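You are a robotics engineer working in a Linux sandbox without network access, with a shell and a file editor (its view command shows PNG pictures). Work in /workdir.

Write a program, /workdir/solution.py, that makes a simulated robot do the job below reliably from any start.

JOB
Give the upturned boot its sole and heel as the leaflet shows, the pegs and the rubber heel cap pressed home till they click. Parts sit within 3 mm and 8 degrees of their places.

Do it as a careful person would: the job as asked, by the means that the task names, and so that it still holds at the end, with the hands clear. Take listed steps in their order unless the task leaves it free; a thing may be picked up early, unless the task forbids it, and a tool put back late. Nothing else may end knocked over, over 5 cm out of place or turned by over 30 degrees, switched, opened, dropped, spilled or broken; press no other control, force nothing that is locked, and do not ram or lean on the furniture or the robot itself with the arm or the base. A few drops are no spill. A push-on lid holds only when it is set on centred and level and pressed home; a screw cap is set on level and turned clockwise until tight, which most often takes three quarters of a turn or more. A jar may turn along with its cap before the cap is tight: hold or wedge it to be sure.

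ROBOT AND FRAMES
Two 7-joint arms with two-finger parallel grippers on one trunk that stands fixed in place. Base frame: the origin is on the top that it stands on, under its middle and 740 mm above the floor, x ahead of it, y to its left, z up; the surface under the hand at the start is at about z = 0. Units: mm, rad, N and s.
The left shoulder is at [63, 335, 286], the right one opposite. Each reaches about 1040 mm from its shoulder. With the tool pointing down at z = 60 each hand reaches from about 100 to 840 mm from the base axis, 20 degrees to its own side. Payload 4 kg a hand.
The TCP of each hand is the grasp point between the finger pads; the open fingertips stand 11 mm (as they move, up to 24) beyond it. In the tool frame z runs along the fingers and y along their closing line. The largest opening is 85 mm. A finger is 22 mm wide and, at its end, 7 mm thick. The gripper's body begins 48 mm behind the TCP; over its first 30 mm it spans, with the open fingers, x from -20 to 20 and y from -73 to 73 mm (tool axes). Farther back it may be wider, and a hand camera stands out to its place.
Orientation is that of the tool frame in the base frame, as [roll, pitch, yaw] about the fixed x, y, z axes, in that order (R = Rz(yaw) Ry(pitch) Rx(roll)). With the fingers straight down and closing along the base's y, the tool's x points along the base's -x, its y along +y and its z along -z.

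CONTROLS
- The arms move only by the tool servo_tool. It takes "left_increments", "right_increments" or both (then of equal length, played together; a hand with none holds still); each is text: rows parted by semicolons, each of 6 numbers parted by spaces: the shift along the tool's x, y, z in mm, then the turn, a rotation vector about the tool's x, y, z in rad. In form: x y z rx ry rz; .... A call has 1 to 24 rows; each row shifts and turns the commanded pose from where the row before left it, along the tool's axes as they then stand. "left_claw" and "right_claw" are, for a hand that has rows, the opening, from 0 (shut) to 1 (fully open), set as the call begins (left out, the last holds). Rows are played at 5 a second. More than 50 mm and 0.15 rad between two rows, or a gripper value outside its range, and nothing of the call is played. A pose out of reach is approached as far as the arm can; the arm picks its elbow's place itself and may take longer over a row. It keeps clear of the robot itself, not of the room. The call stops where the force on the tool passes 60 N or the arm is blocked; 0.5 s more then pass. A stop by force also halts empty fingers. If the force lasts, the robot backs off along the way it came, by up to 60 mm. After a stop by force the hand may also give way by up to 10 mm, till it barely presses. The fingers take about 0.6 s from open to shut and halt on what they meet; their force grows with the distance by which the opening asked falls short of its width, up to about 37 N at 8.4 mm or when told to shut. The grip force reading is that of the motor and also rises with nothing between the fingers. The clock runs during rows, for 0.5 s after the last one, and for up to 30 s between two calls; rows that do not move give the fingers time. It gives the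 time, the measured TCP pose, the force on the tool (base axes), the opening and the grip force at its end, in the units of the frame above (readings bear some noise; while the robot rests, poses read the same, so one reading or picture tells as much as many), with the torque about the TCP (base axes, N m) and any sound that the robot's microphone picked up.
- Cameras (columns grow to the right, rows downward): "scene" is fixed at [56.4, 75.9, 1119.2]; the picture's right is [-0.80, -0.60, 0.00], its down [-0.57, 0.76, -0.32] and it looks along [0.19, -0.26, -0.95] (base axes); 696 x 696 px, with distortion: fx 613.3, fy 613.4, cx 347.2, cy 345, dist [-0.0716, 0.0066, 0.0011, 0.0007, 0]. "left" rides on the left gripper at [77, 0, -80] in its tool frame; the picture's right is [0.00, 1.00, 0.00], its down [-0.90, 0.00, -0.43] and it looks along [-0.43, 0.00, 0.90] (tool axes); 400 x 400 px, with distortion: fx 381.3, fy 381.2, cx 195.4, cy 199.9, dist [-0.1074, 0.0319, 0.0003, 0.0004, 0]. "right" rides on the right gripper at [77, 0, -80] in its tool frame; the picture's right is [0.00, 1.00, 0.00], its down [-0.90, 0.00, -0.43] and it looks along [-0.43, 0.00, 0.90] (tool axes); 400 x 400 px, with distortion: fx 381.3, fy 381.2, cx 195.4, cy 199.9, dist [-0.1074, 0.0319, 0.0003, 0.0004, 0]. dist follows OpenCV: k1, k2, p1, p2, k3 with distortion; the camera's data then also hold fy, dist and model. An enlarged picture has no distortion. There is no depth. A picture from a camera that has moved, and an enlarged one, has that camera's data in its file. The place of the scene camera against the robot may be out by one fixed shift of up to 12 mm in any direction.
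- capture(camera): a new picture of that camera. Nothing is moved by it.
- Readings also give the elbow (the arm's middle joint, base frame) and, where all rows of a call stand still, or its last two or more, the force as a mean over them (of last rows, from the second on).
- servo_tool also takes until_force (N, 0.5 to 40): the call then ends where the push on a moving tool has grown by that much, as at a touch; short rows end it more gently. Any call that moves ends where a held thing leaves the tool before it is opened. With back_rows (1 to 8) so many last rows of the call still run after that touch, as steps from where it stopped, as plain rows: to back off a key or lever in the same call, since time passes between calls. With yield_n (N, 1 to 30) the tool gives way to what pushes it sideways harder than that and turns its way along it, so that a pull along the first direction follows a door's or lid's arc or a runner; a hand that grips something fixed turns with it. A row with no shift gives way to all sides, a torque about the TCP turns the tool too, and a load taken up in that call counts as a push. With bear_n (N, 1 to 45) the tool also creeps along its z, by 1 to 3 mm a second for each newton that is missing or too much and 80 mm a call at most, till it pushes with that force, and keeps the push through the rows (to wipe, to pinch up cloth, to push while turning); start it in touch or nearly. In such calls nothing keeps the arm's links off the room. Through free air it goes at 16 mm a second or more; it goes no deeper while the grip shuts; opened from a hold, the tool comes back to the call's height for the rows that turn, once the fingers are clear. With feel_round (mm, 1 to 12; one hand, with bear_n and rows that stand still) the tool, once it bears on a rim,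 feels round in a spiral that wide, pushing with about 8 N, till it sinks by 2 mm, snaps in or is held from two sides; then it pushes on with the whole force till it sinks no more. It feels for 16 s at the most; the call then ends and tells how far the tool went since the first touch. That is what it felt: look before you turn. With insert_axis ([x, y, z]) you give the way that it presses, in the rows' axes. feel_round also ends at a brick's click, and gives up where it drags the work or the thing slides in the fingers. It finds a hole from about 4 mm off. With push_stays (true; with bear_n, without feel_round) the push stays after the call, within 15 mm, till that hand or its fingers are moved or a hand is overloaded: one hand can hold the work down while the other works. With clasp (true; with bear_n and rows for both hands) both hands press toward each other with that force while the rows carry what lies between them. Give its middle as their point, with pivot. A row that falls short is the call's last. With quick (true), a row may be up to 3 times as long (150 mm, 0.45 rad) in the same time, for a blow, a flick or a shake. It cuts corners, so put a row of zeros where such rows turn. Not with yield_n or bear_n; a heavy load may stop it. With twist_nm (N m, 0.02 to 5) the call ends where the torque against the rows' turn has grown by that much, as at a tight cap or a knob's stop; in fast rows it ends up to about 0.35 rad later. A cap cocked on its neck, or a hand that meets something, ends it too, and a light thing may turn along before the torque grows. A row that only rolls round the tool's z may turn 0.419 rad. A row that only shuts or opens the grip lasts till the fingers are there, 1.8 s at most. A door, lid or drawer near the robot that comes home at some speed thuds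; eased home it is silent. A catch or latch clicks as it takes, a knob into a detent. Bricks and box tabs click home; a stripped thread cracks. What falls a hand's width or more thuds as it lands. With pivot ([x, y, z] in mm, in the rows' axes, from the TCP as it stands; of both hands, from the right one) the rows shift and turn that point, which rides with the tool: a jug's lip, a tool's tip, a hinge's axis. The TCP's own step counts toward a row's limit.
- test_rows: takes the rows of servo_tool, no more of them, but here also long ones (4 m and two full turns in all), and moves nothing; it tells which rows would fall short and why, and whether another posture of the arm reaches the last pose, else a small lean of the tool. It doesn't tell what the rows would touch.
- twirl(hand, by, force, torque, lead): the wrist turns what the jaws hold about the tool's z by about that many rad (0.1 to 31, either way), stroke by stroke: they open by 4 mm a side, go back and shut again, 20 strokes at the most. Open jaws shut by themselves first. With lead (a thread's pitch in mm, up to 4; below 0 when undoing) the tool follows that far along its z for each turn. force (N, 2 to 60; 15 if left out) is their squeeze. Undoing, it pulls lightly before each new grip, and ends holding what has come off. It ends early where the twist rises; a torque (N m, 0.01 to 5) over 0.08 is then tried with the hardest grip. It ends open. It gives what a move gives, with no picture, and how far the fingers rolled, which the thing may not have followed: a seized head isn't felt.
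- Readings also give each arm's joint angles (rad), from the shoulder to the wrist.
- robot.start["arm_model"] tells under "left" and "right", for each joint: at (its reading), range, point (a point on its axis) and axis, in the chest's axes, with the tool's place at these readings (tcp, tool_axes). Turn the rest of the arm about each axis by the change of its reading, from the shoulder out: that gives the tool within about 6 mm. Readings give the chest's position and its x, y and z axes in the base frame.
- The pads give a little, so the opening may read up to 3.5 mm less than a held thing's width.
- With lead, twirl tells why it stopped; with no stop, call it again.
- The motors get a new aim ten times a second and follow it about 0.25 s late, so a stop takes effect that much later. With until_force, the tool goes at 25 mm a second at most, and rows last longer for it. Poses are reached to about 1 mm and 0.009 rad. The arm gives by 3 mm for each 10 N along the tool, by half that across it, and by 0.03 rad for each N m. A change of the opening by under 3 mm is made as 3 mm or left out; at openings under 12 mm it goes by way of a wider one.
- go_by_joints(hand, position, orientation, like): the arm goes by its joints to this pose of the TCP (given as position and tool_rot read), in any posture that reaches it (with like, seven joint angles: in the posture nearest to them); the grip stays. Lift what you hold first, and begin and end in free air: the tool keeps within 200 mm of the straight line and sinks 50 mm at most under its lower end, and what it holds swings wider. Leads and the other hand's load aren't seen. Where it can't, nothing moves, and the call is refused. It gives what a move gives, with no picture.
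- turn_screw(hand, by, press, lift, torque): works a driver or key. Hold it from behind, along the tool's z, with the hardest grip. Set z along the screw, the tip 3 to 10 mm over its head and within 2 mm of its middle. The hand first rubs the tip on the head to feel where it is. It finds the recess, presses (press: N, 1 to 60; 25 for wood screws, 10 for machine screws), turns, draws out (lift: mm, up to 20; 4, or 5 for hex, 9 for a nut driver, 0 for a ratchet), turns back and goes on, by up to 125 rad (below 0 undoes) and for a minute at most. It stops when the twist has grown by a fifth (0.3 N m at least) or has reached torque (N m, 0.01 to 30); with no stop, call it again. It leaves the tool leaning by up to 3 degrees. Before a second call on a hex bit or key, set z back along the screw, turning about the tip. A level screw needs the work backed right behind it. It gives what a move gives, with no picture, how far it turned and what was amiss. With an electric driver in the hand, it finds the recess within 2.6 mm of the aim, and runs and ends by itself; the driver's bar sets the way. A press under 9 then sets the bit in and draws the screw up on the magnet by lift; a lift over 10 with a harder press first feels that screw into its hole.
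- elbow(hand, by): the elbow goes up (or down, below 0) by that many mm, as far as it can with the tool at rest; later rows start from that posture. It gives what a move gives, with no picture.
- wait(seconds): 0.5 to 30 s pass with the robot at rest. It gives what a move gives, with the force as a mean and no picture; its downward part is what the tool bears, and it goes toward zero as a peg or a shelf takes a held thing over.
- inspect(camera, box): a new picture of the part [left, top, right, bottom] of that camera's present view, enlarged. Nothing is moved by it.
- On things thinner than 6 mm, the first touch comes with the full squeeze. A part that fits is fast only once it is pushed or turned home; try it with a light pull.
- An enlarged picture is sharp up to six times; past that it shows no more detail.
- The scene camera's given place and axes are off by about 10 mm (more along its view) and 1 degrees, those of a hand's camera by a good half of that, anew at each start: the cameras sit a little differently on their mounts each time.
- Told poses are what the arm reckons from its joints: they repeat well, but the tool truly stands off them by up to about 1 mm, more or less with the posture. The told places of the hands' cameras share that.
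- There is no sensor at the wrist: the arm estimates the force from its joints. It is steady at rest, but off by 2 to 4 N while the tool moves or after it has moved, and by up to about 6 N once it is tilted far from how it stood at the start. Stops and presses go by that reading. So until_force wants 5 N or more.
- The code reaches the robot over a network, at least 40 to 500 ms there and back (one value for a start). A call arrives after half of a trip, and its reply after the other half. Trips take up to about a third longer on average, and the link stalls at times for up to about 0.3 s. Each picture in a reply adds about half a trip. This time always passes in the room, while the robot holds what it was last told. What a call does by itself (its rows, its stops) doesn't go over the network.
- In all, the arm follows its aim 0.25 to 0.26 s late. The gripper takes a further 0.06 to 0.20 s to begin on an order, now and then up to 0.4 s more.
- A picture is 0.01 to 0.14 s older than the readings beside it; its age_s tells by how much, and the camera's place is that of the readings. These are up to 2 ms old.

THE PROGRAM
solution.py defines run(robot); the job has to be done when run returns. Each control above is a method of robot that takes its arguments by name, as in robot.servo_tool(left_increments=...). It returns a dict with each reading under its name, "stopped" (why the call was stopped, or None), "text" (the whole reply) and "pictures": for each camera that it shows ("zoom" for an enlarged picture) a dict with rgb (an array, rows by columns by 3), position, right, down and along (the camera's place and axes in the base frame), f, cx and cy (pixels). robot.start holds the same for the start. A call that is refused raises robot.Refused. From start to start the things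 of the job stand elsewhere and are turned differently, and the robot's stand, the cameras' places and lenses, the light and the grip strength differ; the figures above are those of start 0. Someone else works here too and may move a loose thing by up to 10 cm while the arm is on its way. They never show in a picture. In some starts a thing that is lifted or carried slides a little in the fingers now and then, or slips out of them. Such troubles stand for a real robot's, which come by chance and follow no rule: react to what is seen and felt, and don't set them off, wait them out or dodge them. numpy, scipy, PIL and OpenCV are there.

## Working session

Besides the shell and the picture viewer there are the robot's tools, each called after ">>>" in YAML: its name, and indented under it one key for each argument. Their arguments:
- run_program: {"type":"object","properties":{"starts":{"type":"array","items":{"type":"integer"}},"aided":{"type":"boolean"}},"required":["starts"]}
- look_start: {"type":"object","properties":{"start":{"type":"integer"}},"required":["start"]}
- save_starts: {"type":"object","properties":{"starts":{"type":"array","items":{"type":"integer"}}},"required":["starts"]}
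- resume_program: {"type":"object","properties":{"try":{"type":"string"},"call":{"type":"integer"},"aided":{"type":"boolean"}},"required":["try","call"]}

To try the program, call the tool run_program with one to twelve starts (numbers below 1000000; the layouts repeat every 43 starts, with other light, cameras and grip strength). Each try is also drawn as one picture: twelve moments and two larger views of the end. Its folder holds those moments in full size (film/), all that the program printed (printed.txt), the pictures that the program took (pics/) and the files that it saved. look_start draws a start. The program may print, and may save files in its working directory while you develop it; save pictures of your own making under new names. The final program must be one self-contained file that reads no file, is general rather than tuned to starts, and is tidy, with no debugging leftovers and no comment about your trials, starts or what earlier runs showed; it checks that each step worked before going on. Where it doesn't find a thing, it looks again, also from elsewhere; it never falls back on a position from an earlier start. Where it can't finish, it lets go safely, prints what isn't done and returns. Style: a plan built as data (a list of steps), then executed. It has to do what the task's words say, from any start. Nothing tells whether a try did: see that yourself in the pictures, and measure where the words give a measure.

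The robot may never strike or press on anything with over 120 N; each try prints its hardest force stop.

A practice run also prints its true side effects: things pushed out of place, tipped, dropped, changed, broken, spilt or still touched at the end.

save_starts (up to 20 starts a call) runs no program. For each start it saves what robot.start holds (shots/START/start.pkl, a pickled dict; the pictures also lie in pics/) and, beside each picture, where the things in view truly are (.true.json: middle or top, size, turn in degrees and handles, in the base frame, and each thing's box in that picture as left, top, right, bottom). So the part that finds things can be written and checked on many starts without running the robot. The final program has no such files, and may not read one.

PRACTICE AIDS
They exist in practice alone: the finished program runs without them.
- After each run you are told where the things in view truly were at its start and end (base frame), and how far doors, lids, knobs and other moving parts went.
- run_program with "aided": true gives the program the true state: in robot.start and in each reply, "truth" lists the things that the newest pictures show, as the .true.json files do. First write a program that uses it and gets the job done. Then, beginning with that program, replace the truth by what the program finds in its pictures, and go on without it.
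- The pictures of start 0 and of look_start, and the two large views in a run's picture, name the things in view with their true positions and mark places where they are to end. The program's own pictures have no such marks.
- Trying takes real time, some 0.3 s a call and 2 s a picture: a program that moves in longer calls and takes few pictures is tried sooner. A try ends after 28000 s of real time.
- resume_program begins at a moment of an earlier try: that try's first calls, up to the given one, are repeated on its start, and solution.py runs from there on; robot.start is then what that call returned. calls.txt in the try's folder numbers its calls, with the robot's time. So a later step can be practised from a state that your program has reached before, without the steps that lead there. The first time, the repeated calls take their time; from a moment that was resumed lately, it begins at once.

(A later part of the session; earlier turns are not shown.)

```bash
cd /workdir && ls && ls dev && wc -l dev/p*.py dev/x_*.py
```

```text
__pycache__
build.sh
dev
pics
runs
shots
solution.py
start0
tmp_montage.py
base0.py
boot17.pkl
colstat.py
dv.py
fit1.py
fit2.py
fit3.py
fit4.py
fix17.npy
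fix17left.npy
fix17right.npy
holes17.npy
holes17left.npy
holes17right.npy
k0.py
kin1.py
kin2.py
lg.sh
lib.py
mont.py
old1
ortho_scene.py
p1_geometry.py
p2_shapes.py
p3_vision.py
p4_motion.py
p5_job.py
p6_parts.py
p7_steps.py
p8_run.py
refit.py
t1.py
t2.py
t3.py
t4.py
t5.py
truth.py
v0.py
vd.py
x_debug.py
x_exp.py
   96 dev/p1_geometry.py
  136 dev/p2_shapes.py
  275 dev/p3_vision.py
  361 dev/p4_motion.py
  148 dev/p5_job.py
  141 dev/p6_parts.py
  421 dev/p7_steps.py
   45 dev/p8_run.py
   82 dev/x_debug.py
   11 dev/x_exp.py
 1716 total
```

```bash
cd /workdir && cat dev/p7_steps.py
```

```text
# ------------------------------------------------------------------------------------------------------------- grips

Grip = namedtuple("Grip", "tool width pitch cost")      # tool: the tool's pose in the part's frame
PITCHES = (0, 10, -10, 20, -20, 32, -32, 45, 60)
HOVER = 45.0            # how far the hand stands back from a part while it measures it
PLAY = 9.0              # how much wider than a part the fingers open
PAD_HALF_WIDTH = 11.0
BOARD = 10.5            # height of the boards on the table
FARTHEST_HOLD = 126.0   # from the rear hole, for putting a sole on the pegs
GIVE = 0.8              # how far the arm's aim has to go for each newton of push


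def grips_at(site, yaws, width, cost=0.0, pitches=PITCHES):
    """Grips whose fingertips reach down to a site of a part, and no further."""
    grips = []
    for yaw, pitch in product(yaws, pitches):
        shift = PAD_HALF_WIDTH * np.clip(pitch / 25, -1, 1)
        rise = (PAD_HALF_WIDTH - abs(shift)) * abs(np.sin(pitch * DEGREE))
        tool = site @ move(z=rise) @ downward(yaw * DEGREE, pitch * DEGREE) @ move(shift, 0, -fingertip(width))
        grips.append(Grip(tool, width, pitch, cost))
    return grips


def grips_across(shape, x, height, cost=0.0, yaws=(0, 180)):
    """Grips from side to side of a plate, with the fingertips at a height over its underside."""
    rim = shape.points[shape.walls > 0]
    sides = rim[np.abs(rim[:, 0] - x) < 0.7 * PAD_HALF_WIDTH, 1]
    low, middle, high = shape.arched * arch(x + np.array([-1, 0, 1]) * PAD_HALF_WIDTH)
    site = move(x, (sides.max() + sides.min()) / 2, middle + height, pitch=np.arctan2(low - high, 2 * PAD_HALF_WIDTH))
    return grips_at(site, yaws, np.ptp(sides), cost)


def grips_along(shape, height, cost=0.0):
    """Grips from end to end of a plate."""
    return grips_at(move(shape.middle[0], 0, height), (90, -90), shape.size, cost)


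def peg_grips(shape, frame):
    if frame[2, 2] > 0.7:
        return grips_at(move(z=PEG_LENGTH - 14), range(0, 360, 15), 2 * PEG_RADIUS, pitches=PITCHES[:7])
    ends = [inverse(LYING) @ move(x, 0, 0.2) for x in (-12, 12)]
    return [grip for end in ends for grip in grips_at(end, (0, 180), 2 * PEG_RADIUS)]


def shank_grips(shape, _):
    return (grips_across(shape, 0, -1) + grips_along(shape, -1, 2.5)
            + grips_across(shape, -16, -1, 3) + grips_across(shape, 16, -1, 3))


def cork_grips(shape, _):
    return grips_across(shape, 0, 1.2) + grips_along(shape, 1.2)


def sole_grips(shape, _):
    """Best at the waist with the camera over the holes; the toe serves only to move the sole elsewhere."""
    sites = ((55, 0), (68, 0.3), (42, 0.6), (82, 1), (25, 1.5), (112, 3), (8, 3), (135, 6), (150, 7), (160, 8))
    return [grip for (x, cost), (yaw, extra) in product(sites, ((180, 0), (0, 1.2)))
            for grip in grips_across(shape, x, -1.5, cost + extra, (yaw,))]


def heel_grips(shape, _):
    return grips_along(shape, 0.8) + grips_across(shape, 22, 0.8, 4)


def pad_corners(tool, width):
    return apply(tool, list(product((-PAD_HALF_WIDTH, PAD_HALF_WIDTH), (-width / 2, width / 2), [fingertip(width)])))


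def taking(frame, grip):
    """The tool's pose for a grip on a lying part, lifted where the fingertips would reach under the table top."""
    tool = frame @ grip.tool
    return raised(tool, max(-pad_corners(tool, grip.width)[:, 2].min(), 0))


def approach(tool, distance):
    """The pose from which the tool comes down to a low one."""
    return raised(backed(tool, distance), distance * max(0.9 + tool[2, 2], 0))


def crowding(room, picture, bare, tool, width):
    """A cost for what of a hand would come down low over anything but bare table, which is given as an image."""
    sides = np.outer((1, -1), width / 2 + np.array([0, 5, 10])).ravel()
    tips = apply(tool, list(product((-10, 0, 10), sides, [fingertip(width)])))
    blocked = (tips[:, 2] < BOARD) * (1 - picture.sample(bare, (tips * [1, 1, 0] + BOARD * UP)[:, None])[0][:, 0])
    body = placed(tool, hand_balls(width)[FINGER_BALLS:])
    low = body[body[:, 2] - body[:, 3] < 0.8 * CLUTTER]
    return 6 * (blocked.sum() > 0.9) + 12 * blocked.mean() + 8 * np.any(room.free_space(low) < 20)


def workable(arm, tool, width, lift):
    """Joint angles with which an arm works at a pose and at the lifted one that it comes from, or None."""
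    angles = arm.solve(tool) if tool[2, 2] < 0.2 else None
    before = None if angles is None else arm.solve(lift)
    if before is None or np.abs(angles - before).max() > 0.6:
        return None
    for frame, joints in ((tool, angles), (lift, before)):
        if arm.clearance(arm.balls(joints, width, frame, loaded=False)[PAD_BALLS:], floor=0, alone=True) < 1.5:
            return None
    return angles


def strain(angles):
    return 0.25 * abs(angles[6]) + abs(angles[2]) + abs(angles[4])


def release_height(step, tool, width):
    """How far over its seat a part is let go so that the fingertips stay clear; tool is given in the seat's frame."""
    tips = pad_corners(tool, width)
    return max(step.rim + 0.6 - np.min(tips[:, 2] - step.shape.arched * arch(tips[:, 0])), 0.3)


def seating(bench, arm, step, held, width):
    """The pose on the boot, of all that look alike, in which an arm puts a held part most handily, or None."""
    choices = []
    for twin in step.twins:
        seat, grasp = bench.boots[arm.name] @ step.seat @ twin, twin @ inverse(held)
        height, tool = release_height(step, grasp, width), seat @ inverse(held)
        if height < step.entry + 2 and pad_corners(grasp, width)[:, 0].mean() < FARTHEST_HOLD:
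            angles = workable(arm, raised(tool, height), width + PLAY, raised(tool, step.entry + 20))
            choices += [] if angles is None else [(strain(angles), seat)]
    return min(choices, key=first)[1] if choices else None


def best_grip(bench, step, frame, choices, limit=np.inf):
    """Of some (cost, grip), the arm and the grip that suit best for taking a part that lies at a pose, or None.

    It costs more where the part would have to be set down again, to be taken another way.
    """
    best = None
    choices = [(cost + 1.5 * (arm is not bench.active), arm, grip) for cost, grip in choices for arm in bench.arms.values()]
    for cost, arm, grip in sorted(choices, key=first):
        tool = taking(frame, grip)
        angles = workable(arm, tool, grip.width + PLAY, approach(tool, HOVER)) if cost < limit else None
        if angles is not None and cost + strain(angles) < limit:
            cost += strain(angles) + 6 * (seating(bench, arm, step, inverse(tool) @ frame, grip.width) is None)
            if cost < limit:
                best, limit = (arm, grip), cost
    return best


# ---------------------------------------------------------------------------------------------------------- handling

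SPOTS = np.array(list(product(np.arange(-200.0, 640, 30), np.arange(-660.0, 680, 30), [0.0])))


class Fitter:
    """Carries out one step of the plan, and starts over from what it sees wherever something goes amiss."""

    def __init__(self, bench, step):
        self.bench, self.step = bench, step
        self.arm = self.grip = None
        self.found = None       # the part as it was last seen lying
        self.held = None        # its pose in the hand, while it is held
        self.misses = 0         # how often it has been brought to the boot since it was taken
        self.places = []        # where to look for it first
        self.tumbled = False    # whether it has ever fallen, and may show either side
        self.tried = []         # where the fingertips have been sent to take it, and what it costs to try that again

    def attempt(self):
        """Takes the step as far as it goes in one handling of the part. Tells whether it is done."""
        step = self.step
        self.recover()
        if self.held is None:
            if step.shape is PEG and self.arm is not None and self.hole_is_filled() and self.press():
                return True
            found = locate(self.bench, step.shape, self.places)
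            self.found = found = with_side(found) if self.tumbled else found
            self.places = [apply(found.pose, found.shape.middle)]
            if found.side > 0 and self.in_place(found.pose):
                return not step.push or self.press()
            self.pick()
        seat = self.bring()
        if seat is None:
            self.set_down()
            return False
        step.lower(self, seat)
        self.places = [apply(seat, step.shape.middle)]
        self.let_go(raised(self.arm.aim, HOVER))
        return (self.arm.clicked or self.press()) if step.push else self.check(seat)

    def recover(self):
        """After a setback: finds out whether the part is still held, and takes the hand up into free air."""
        arm = self.arm
        if arm is None:
            return
        self.bench.unseen = TABLE_GRID
        if self.held is not None:
            arm.open(0)
            if arm.width < 2.5:
                self.held, arm.load, self.tumbled = None, NO_BALLS, True
                below = apply(arm.tool, fingertip(0) * UP) * [1, 1, 0] + 10 * UP
                boot = apply(self.bench.room.boot, (65, 0, 12))
                self.places = sorted([below, boot], key=lambda place: abs(place[2] - 150 * (length((below - boot)[:2]) < 70)))
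        if arm.clearance(arm.balls(arm.angles, arm.width)) < 5:
            arm.line(raised(arm.aim, 35), 6, until_force=15)

    def in_place(self, frame):
        """Whether a part with this pose sits where it belongs."""
        about = move(*self.step.shape.middle)
        for twin in self.step.twins:
            miss = gap(self.bench.boots[self.bench.active.name] @ self.step.seat @ twin @ about, frame @ about)
            if length(miss[:2]) < 2.2 and abs(miss[2]) < 2.4 and length(miss[3:]) < 4 * DEGREE:
                return True
        return False

    def hole_is_filled(self):
        hole = self.step.seat @ move(z=PEG_DEPTH)
        arm = self.bench.view((self.bench.room.boot @ hole)[:3, 3], 180)
        return arm is not None and not open_hole(arm.look(), self.bench.boots[arm.name] @ hole)

    def choose_grip(self):
        """The arm and the grip for the part as it lies. One that lies upside down is taken with a far tilted hand."""
        found, picture = self.found, self.bench.overviews[-1]
        bare, choices = np.float32(picture.table()), []
        for grip in self.step.grips(found.shape, found.pose):
            tool = taking(found.pose, grip)
            tips = apply(tool, fingertip(grip.width) * UP)
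            again = sum(cost for place, axis, cost in self.tried if length(tips - place) < 12 and abs(axis @ tool[:3, 1]) > 0.9)
            crowd = crowding(self.bench.room, picture, bare, tool, grip.width + PLAY)
            choices.append((grip.cost + abs(grip.pitch - 60 * (found.side < 0)) / 8 + again + crowd, grip))
        step = self.step if found.side > 0 else self.step._replace(twins=[])
        best = best_grip(self.bench, step, found.pose, choices)
        if best is None:
            raise Trouble("no hand can take it where it lies")
        return best

    def pick(self):
        """Measures the part from just above, takes it and lifts it."""
        shape, _, frame, spread, pictures = self.found
        self.arm, self.grip = arm, grip = self.choose_grip()
        self.bench.make_way(arm, frame[:3, 3], self.bench.room.boot[:3, 3])
        tool = taking(frame, grip)
        self.tried.append([apply(tool, fingertip(grip.width) * UP), tool[:3, 1], 1.5])
        arm.travel(approach(tool, HOVER))
        arm.open(grip.width + PLAY)
        pictures = pictures + [arm.look(corners(shape, frame, 8))]
        found = fit(shape, pictures, frame, spread, 4, above_block if shape is PEG and frame[2, 2] > 0.7 else everywhere)
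        if found.support < 0.6:
            raise Trouble("it does not lie where it was seen")
        tool = taking(found.pose, grip)
        arm.glide(approach(tool, 24), until_force=15)
        arm.line(tool, 3, until_force=8)
        if arm.tool[2, 3] - tool[2, 3] > 3:
            self.tried[-1][2] = 8
            raise Trouble("the fingers met something on their way down")
        arm.open(max(grip.width - self.step.squeeze, 0))
        if not max(grip.width - self.step.squeeze - 3, grip.width - 15, 2.5) < arm.width < grip.width + 4:
            arm.open(grip.width + PLAY)
            raise Trouble("the fingers did not close on it")
        self.held, self.misses = inverse(arm.tool) @ found.pose, 0
        arm.load = np.c_[apply(self.held, shape.inner[::4]), np.full(len(shape.inner[::4]), 4)]
        arm.glide(raised(arm.aim, 45), 8)

    def measure(self):
        """Measures how the part sits in the fingers, where it may have slid or yielded. Tells whether it was seen."""
        arm, shape = self.arm, self.found.shape
        if shape.arched and arm.width < self.grip.width - 2.5:
            shape = shape.reshaped(arm.width / self.grip.width)
        frame, tips = arm.tool @ self.held, move(z=-fingertip(arm.width)) @ self.held @ move(*shape.middle)
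        picture = arm.look(corners(shape, frame, 12))
        best = None
        for give in (1, 5, 12):
            spread = doubt_at(tips, doubt(give, 0.5, 0.6 * give, 0.015, 0.03 * give, 0.009))
            found = fit(shape, [picture], frame, spread, 2 + give)
            best = found if best is None or found.support > max(best.support + 0.1, 0.5) else best
            if best.support > 0.8:
                break
        if best.support > 0.45:
            self.held = inverse(arm.tool) @ best.pose
        return best.support > 0.45

    def bring(self):
        """Carries the part to just over its seat. Gives the seat, or None where the part has to be taken anew."""
        arm, step = self.arm, self.step
        if self.misses:
            arm.travel(approach(taking(self.found.pose, self.grip), 1.5 * HOVER))
        seen = self.measure()
        self.misses += 1
        seat = seen and self.found.side > 0 and self.misses <= 2 and seating(self.bench, arm, step, self.held, arm.width)
        if seat is None or seat is False:
            return None
        arm.travel(raised(seat @ inverse(self.held), step.entry + 20))
        if not self.measure() and step.shape is not PEG:
            raise Trouble("it was not seen in the hand")
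        arm.glide(raised(seat @ inverse(self.held), step.entry + 4), 6, until_force=8)
        return seat

    def lay(self, seat, height=0.0):
        """Lets the part down as far as the fingers allow, or to a height over its seat."""
        arm, grasp = self.arm, inverse(self.held)
        arm.line(raised(seat @ grasp, max(release_height(self.step, grasp, arm.width), height)), 1.5, until_force=7)

    def thread(self, seat):
        """Lets the part down over the pegs, once they are seen to have entered its holes."""
        self.lay(seat, self.step.entry - 7)
        if not self.measure():
            raise Trouble("it was not seen in the hand")
        if apply(inverse(seat) @ self.arm.tool @ self.held, (*HEEL_MIDDLE, 0))[2] > self.step.entry - 2.5:
            raise Trouble("its holes missed the pegs")
        self.lay(seat)

    def plug(self, _):
        """Feels the part into its hole and pushes it home."""
        arm = self.arm
        arm.clicked = False
        reply = arm.line(arm.aim, rest=2, bear_n=self.step.push, feel_round=4, insert_axis=(-arm.aim[2, :3]).tolist())
        if not arm.clicked and "sank" not in str(reply["stopped"]):
            raise Trouble("it did not find its way in")

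    def push(self, seat):
        """Pushes the part straight down on the pegs."""
        self.arm.clicked = False
        self.arm.line(raised(seat @ inverse(self.held), -GIVE * self.step.push), 1.5, until_force=self.step.push)

    def press(self):
        """Pushes the part home with the shut fingertips. Tells whether it clicked or stands firm at its right height."""
        arm = self.arm = self.bench.active
        crown = self.bench.boots[arm.name] @ self.step.seat @ self.step.crown
        tools = [move(*crown[:3, 3]) @ downward(heading(arm.aim) + yaw) @ move(0, 3.5, -fingertip(0))
                 for yaw in np.array([0, 45, -45, 90, -90, 135, -135, 180]) * DEGREE]
        tool = next((tool for tool in tools if workable(arm, tool, 0, raised(tool, HOVER)) is not None), tools[0])
        arm.travel(raised(tool, HOVER))
        arm.clicked = False
        arm.glide(raised(tool, 14), 8, opening=0, rest=3)
        for force in (25, 40):
            arm.line(raised(tool, -GIVE * force), 1.5, until_force=force)
            depth = tool[2, 3] - arm.tool[2, 3]
            if arm.clicked or depth > 4:
                break
        arm.line(raised(tool, HOVER), 8)
        return arm.clicked or abs(depth) < 1.3

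    def check(self, seat):
        """Tells by a picture whether the part sits where it belongs."""
        shape = self.step.shape
        found = fit(shape, [self.arm.look(corners(shape, seat, 8))], seat, doubt(1, 1, 4, 0.03, 0.03, 0.04), 3)
        return found.support > 0.7 and self.in_place(found.pose)

    def let_go(self, retreat):
        arm = self.arm
        arm.open(max(arm.width, self.grip.width) + PLAY)
        self.held, arm.load = None, NO_BALLS
        arm.glide(retreat)

    def resting_places(self):
        """The tool's poses for leaving the held part on bare table, the best first: as it was taken or, if it is upside
        down, on its edge and leaning so that it tips over."""
        arm, room, side = self.arm, self.bench.room, self.found.side
        spots = SPOTS[(room.free_space(SPOTS) > 20) & (room.distance(SPOTS + 30 * UP) > 40)]
        pitches = [(self.grip.pitch, 20 * (side < 0))]
        for pitch in range(-70, 81, 10) if side < 0 else ():
            lean = -(downward(0, pitch * DEGREE) @ self.held)[2, 2]
            pitches += [(pitch, 18 - 12 * lean)] * int(lean > 0.25)
        choices = []
        for (pitch, cost), yaw in product(pitches, np.arange(-6, 6) * np.pi / 6):
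            tool = downward(heading(arm.aim) + yaw, pitch * DEGREE)
            balls = placed(tool, np.vstack([hand_balls(self.grip.width + PLAY)[PAD_BALLS:], arm.load]))
            bottoms, part = balls[:, 2] - balls[:, 3], slice(-len(arm.load), None)
            height = max(-bottoms[part].min() - 2, 2.5 - bottoms[:part.start].min(), -pad_corners(tool, arm.width)[:, 2].min())
            low, need = balls[bottoms + height < CLUTTER, :3], 30 + np.ptp(bottoms[part])
            space = np.minimum(room.free_space(spots[:, None] + low).min(1), need) / need
            costs = (cost + max(bottoms[part].min() + height, 0) / 4 + 0.3 * abs(yaw) - 25 * space
                     + length(spots - arm.tool[:3, 3]) / 150)
            choices += [(cost, spot_ + height * UP, tool) for cost, spot_ in zip(costs[space > 0], spots[space > 0])]
        return (move(*place) @ tool for _, place, tool in sorted(choices, key=first))

    def set_down(self):
        """Leaves the part on bare table, where it can be taken well."""
        arm, bench, shape = self.arm, self.bench, self.found.shape
        for tool in self.resting_places():
            frame = tool @ self.held
            if workable(arm, tool, self.grip.width + PLAY, raised(tool, 60)) is None:
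                continue
            grips = [(grip.cost + abs(grip.pitch) / 8, grip) for grip in self.step.grips(shape, frame)]
            if self.found.side > 0 and best_grip(bench, self.step, frame, grips, limit=5) is None:
                continue
            bench.make_way(arm, tool[:3, 3])
            if arm.route(raised(tool, 60)):
                arm.travel(raised(tool, 60))
                arm.line(tool, 4, until_force=7)
                self.places, self.tried = [apply(frame, shape.middle) * [1, 1, 0] + 10 * UP], []
                return self.let_go(approach(arm.aim, 1.5 * HOVER))
        raise Trouble("there is no place to set it down")


# -------------------------------------------------------------------------------------------------------------- plan

# seat: the part's pose on the boot; twins: the turns that leave it looking the same; grips: gives the ways to take it;
# entry: how far over the seat it first meets the boot; rim: the height of what lies under the fingers; lower: how it is
# let down; push and crown: the force that makes it click and where that is put; squeeze: how far the fingers are sent
# under its width.
Step = namedtuple("Step", "name shape seat twins grips entry rim lower push crown squeeze", defaults=(0, None, 12))
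HALF_TURNS = [move(), move(yaw=np.pi)]
PEG_TURNS = [move(yaw=yaw * np.pi / 12) @ end for yaw in range(24) for end in (move(), move(z=PEG_LENGTH, roll=np.pi))]


def peg_step(number):
    return Step(f"peg {number + 1}", PEG, move(*HOLES[number], -PEG_DEPTH), PEG_TURNS, peg_grips, PEG_DEPTH, PEG_DEPTH,
                Fitter.plug, 15, move(z=PEG_LENGTH))


def layer_step(name, shape, height):
    grips = sole_grips if shape.arched else heel_grips
    return Step(name, shape, move(z=height), [move()], grips, PEG_TOP - height, 0, Fitter.thread)


PLAN = [
    peg_step(0),
    peg_step(1),
    peg_step(2),
    Step("steel shank", SHANK, move(66.5, 0, arch(66.5), pitch=-RAMP) @ move(z=-6), HALF_TURNS, shank_grips, 8, 6, Fitter.lay),
    Step("cork filler", CORK, move(118, 3.5, arch(118) - 4), HALF_TURNS, cork_grips, 4, 4, Fitter.lay),
    layer_step("leather midsole", MIDSOLE, 0),
    layer_step("rubber outsole", OUTSOLE, 4),
    layer_step("brown heel lift", BROWN_LIFT, 8.5),
    layer_step("cream heel lift", CREAM_LIFT, 12.9),
    layer_step("red heel lift", RED_LIFT, 17.3),
    layer_step("rubber heel cap", CAP, 21.7)._replace(lower=Fitter.push, push=22, crown=move(*HEEL_MIDDLE, CAP.top)),
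]
```

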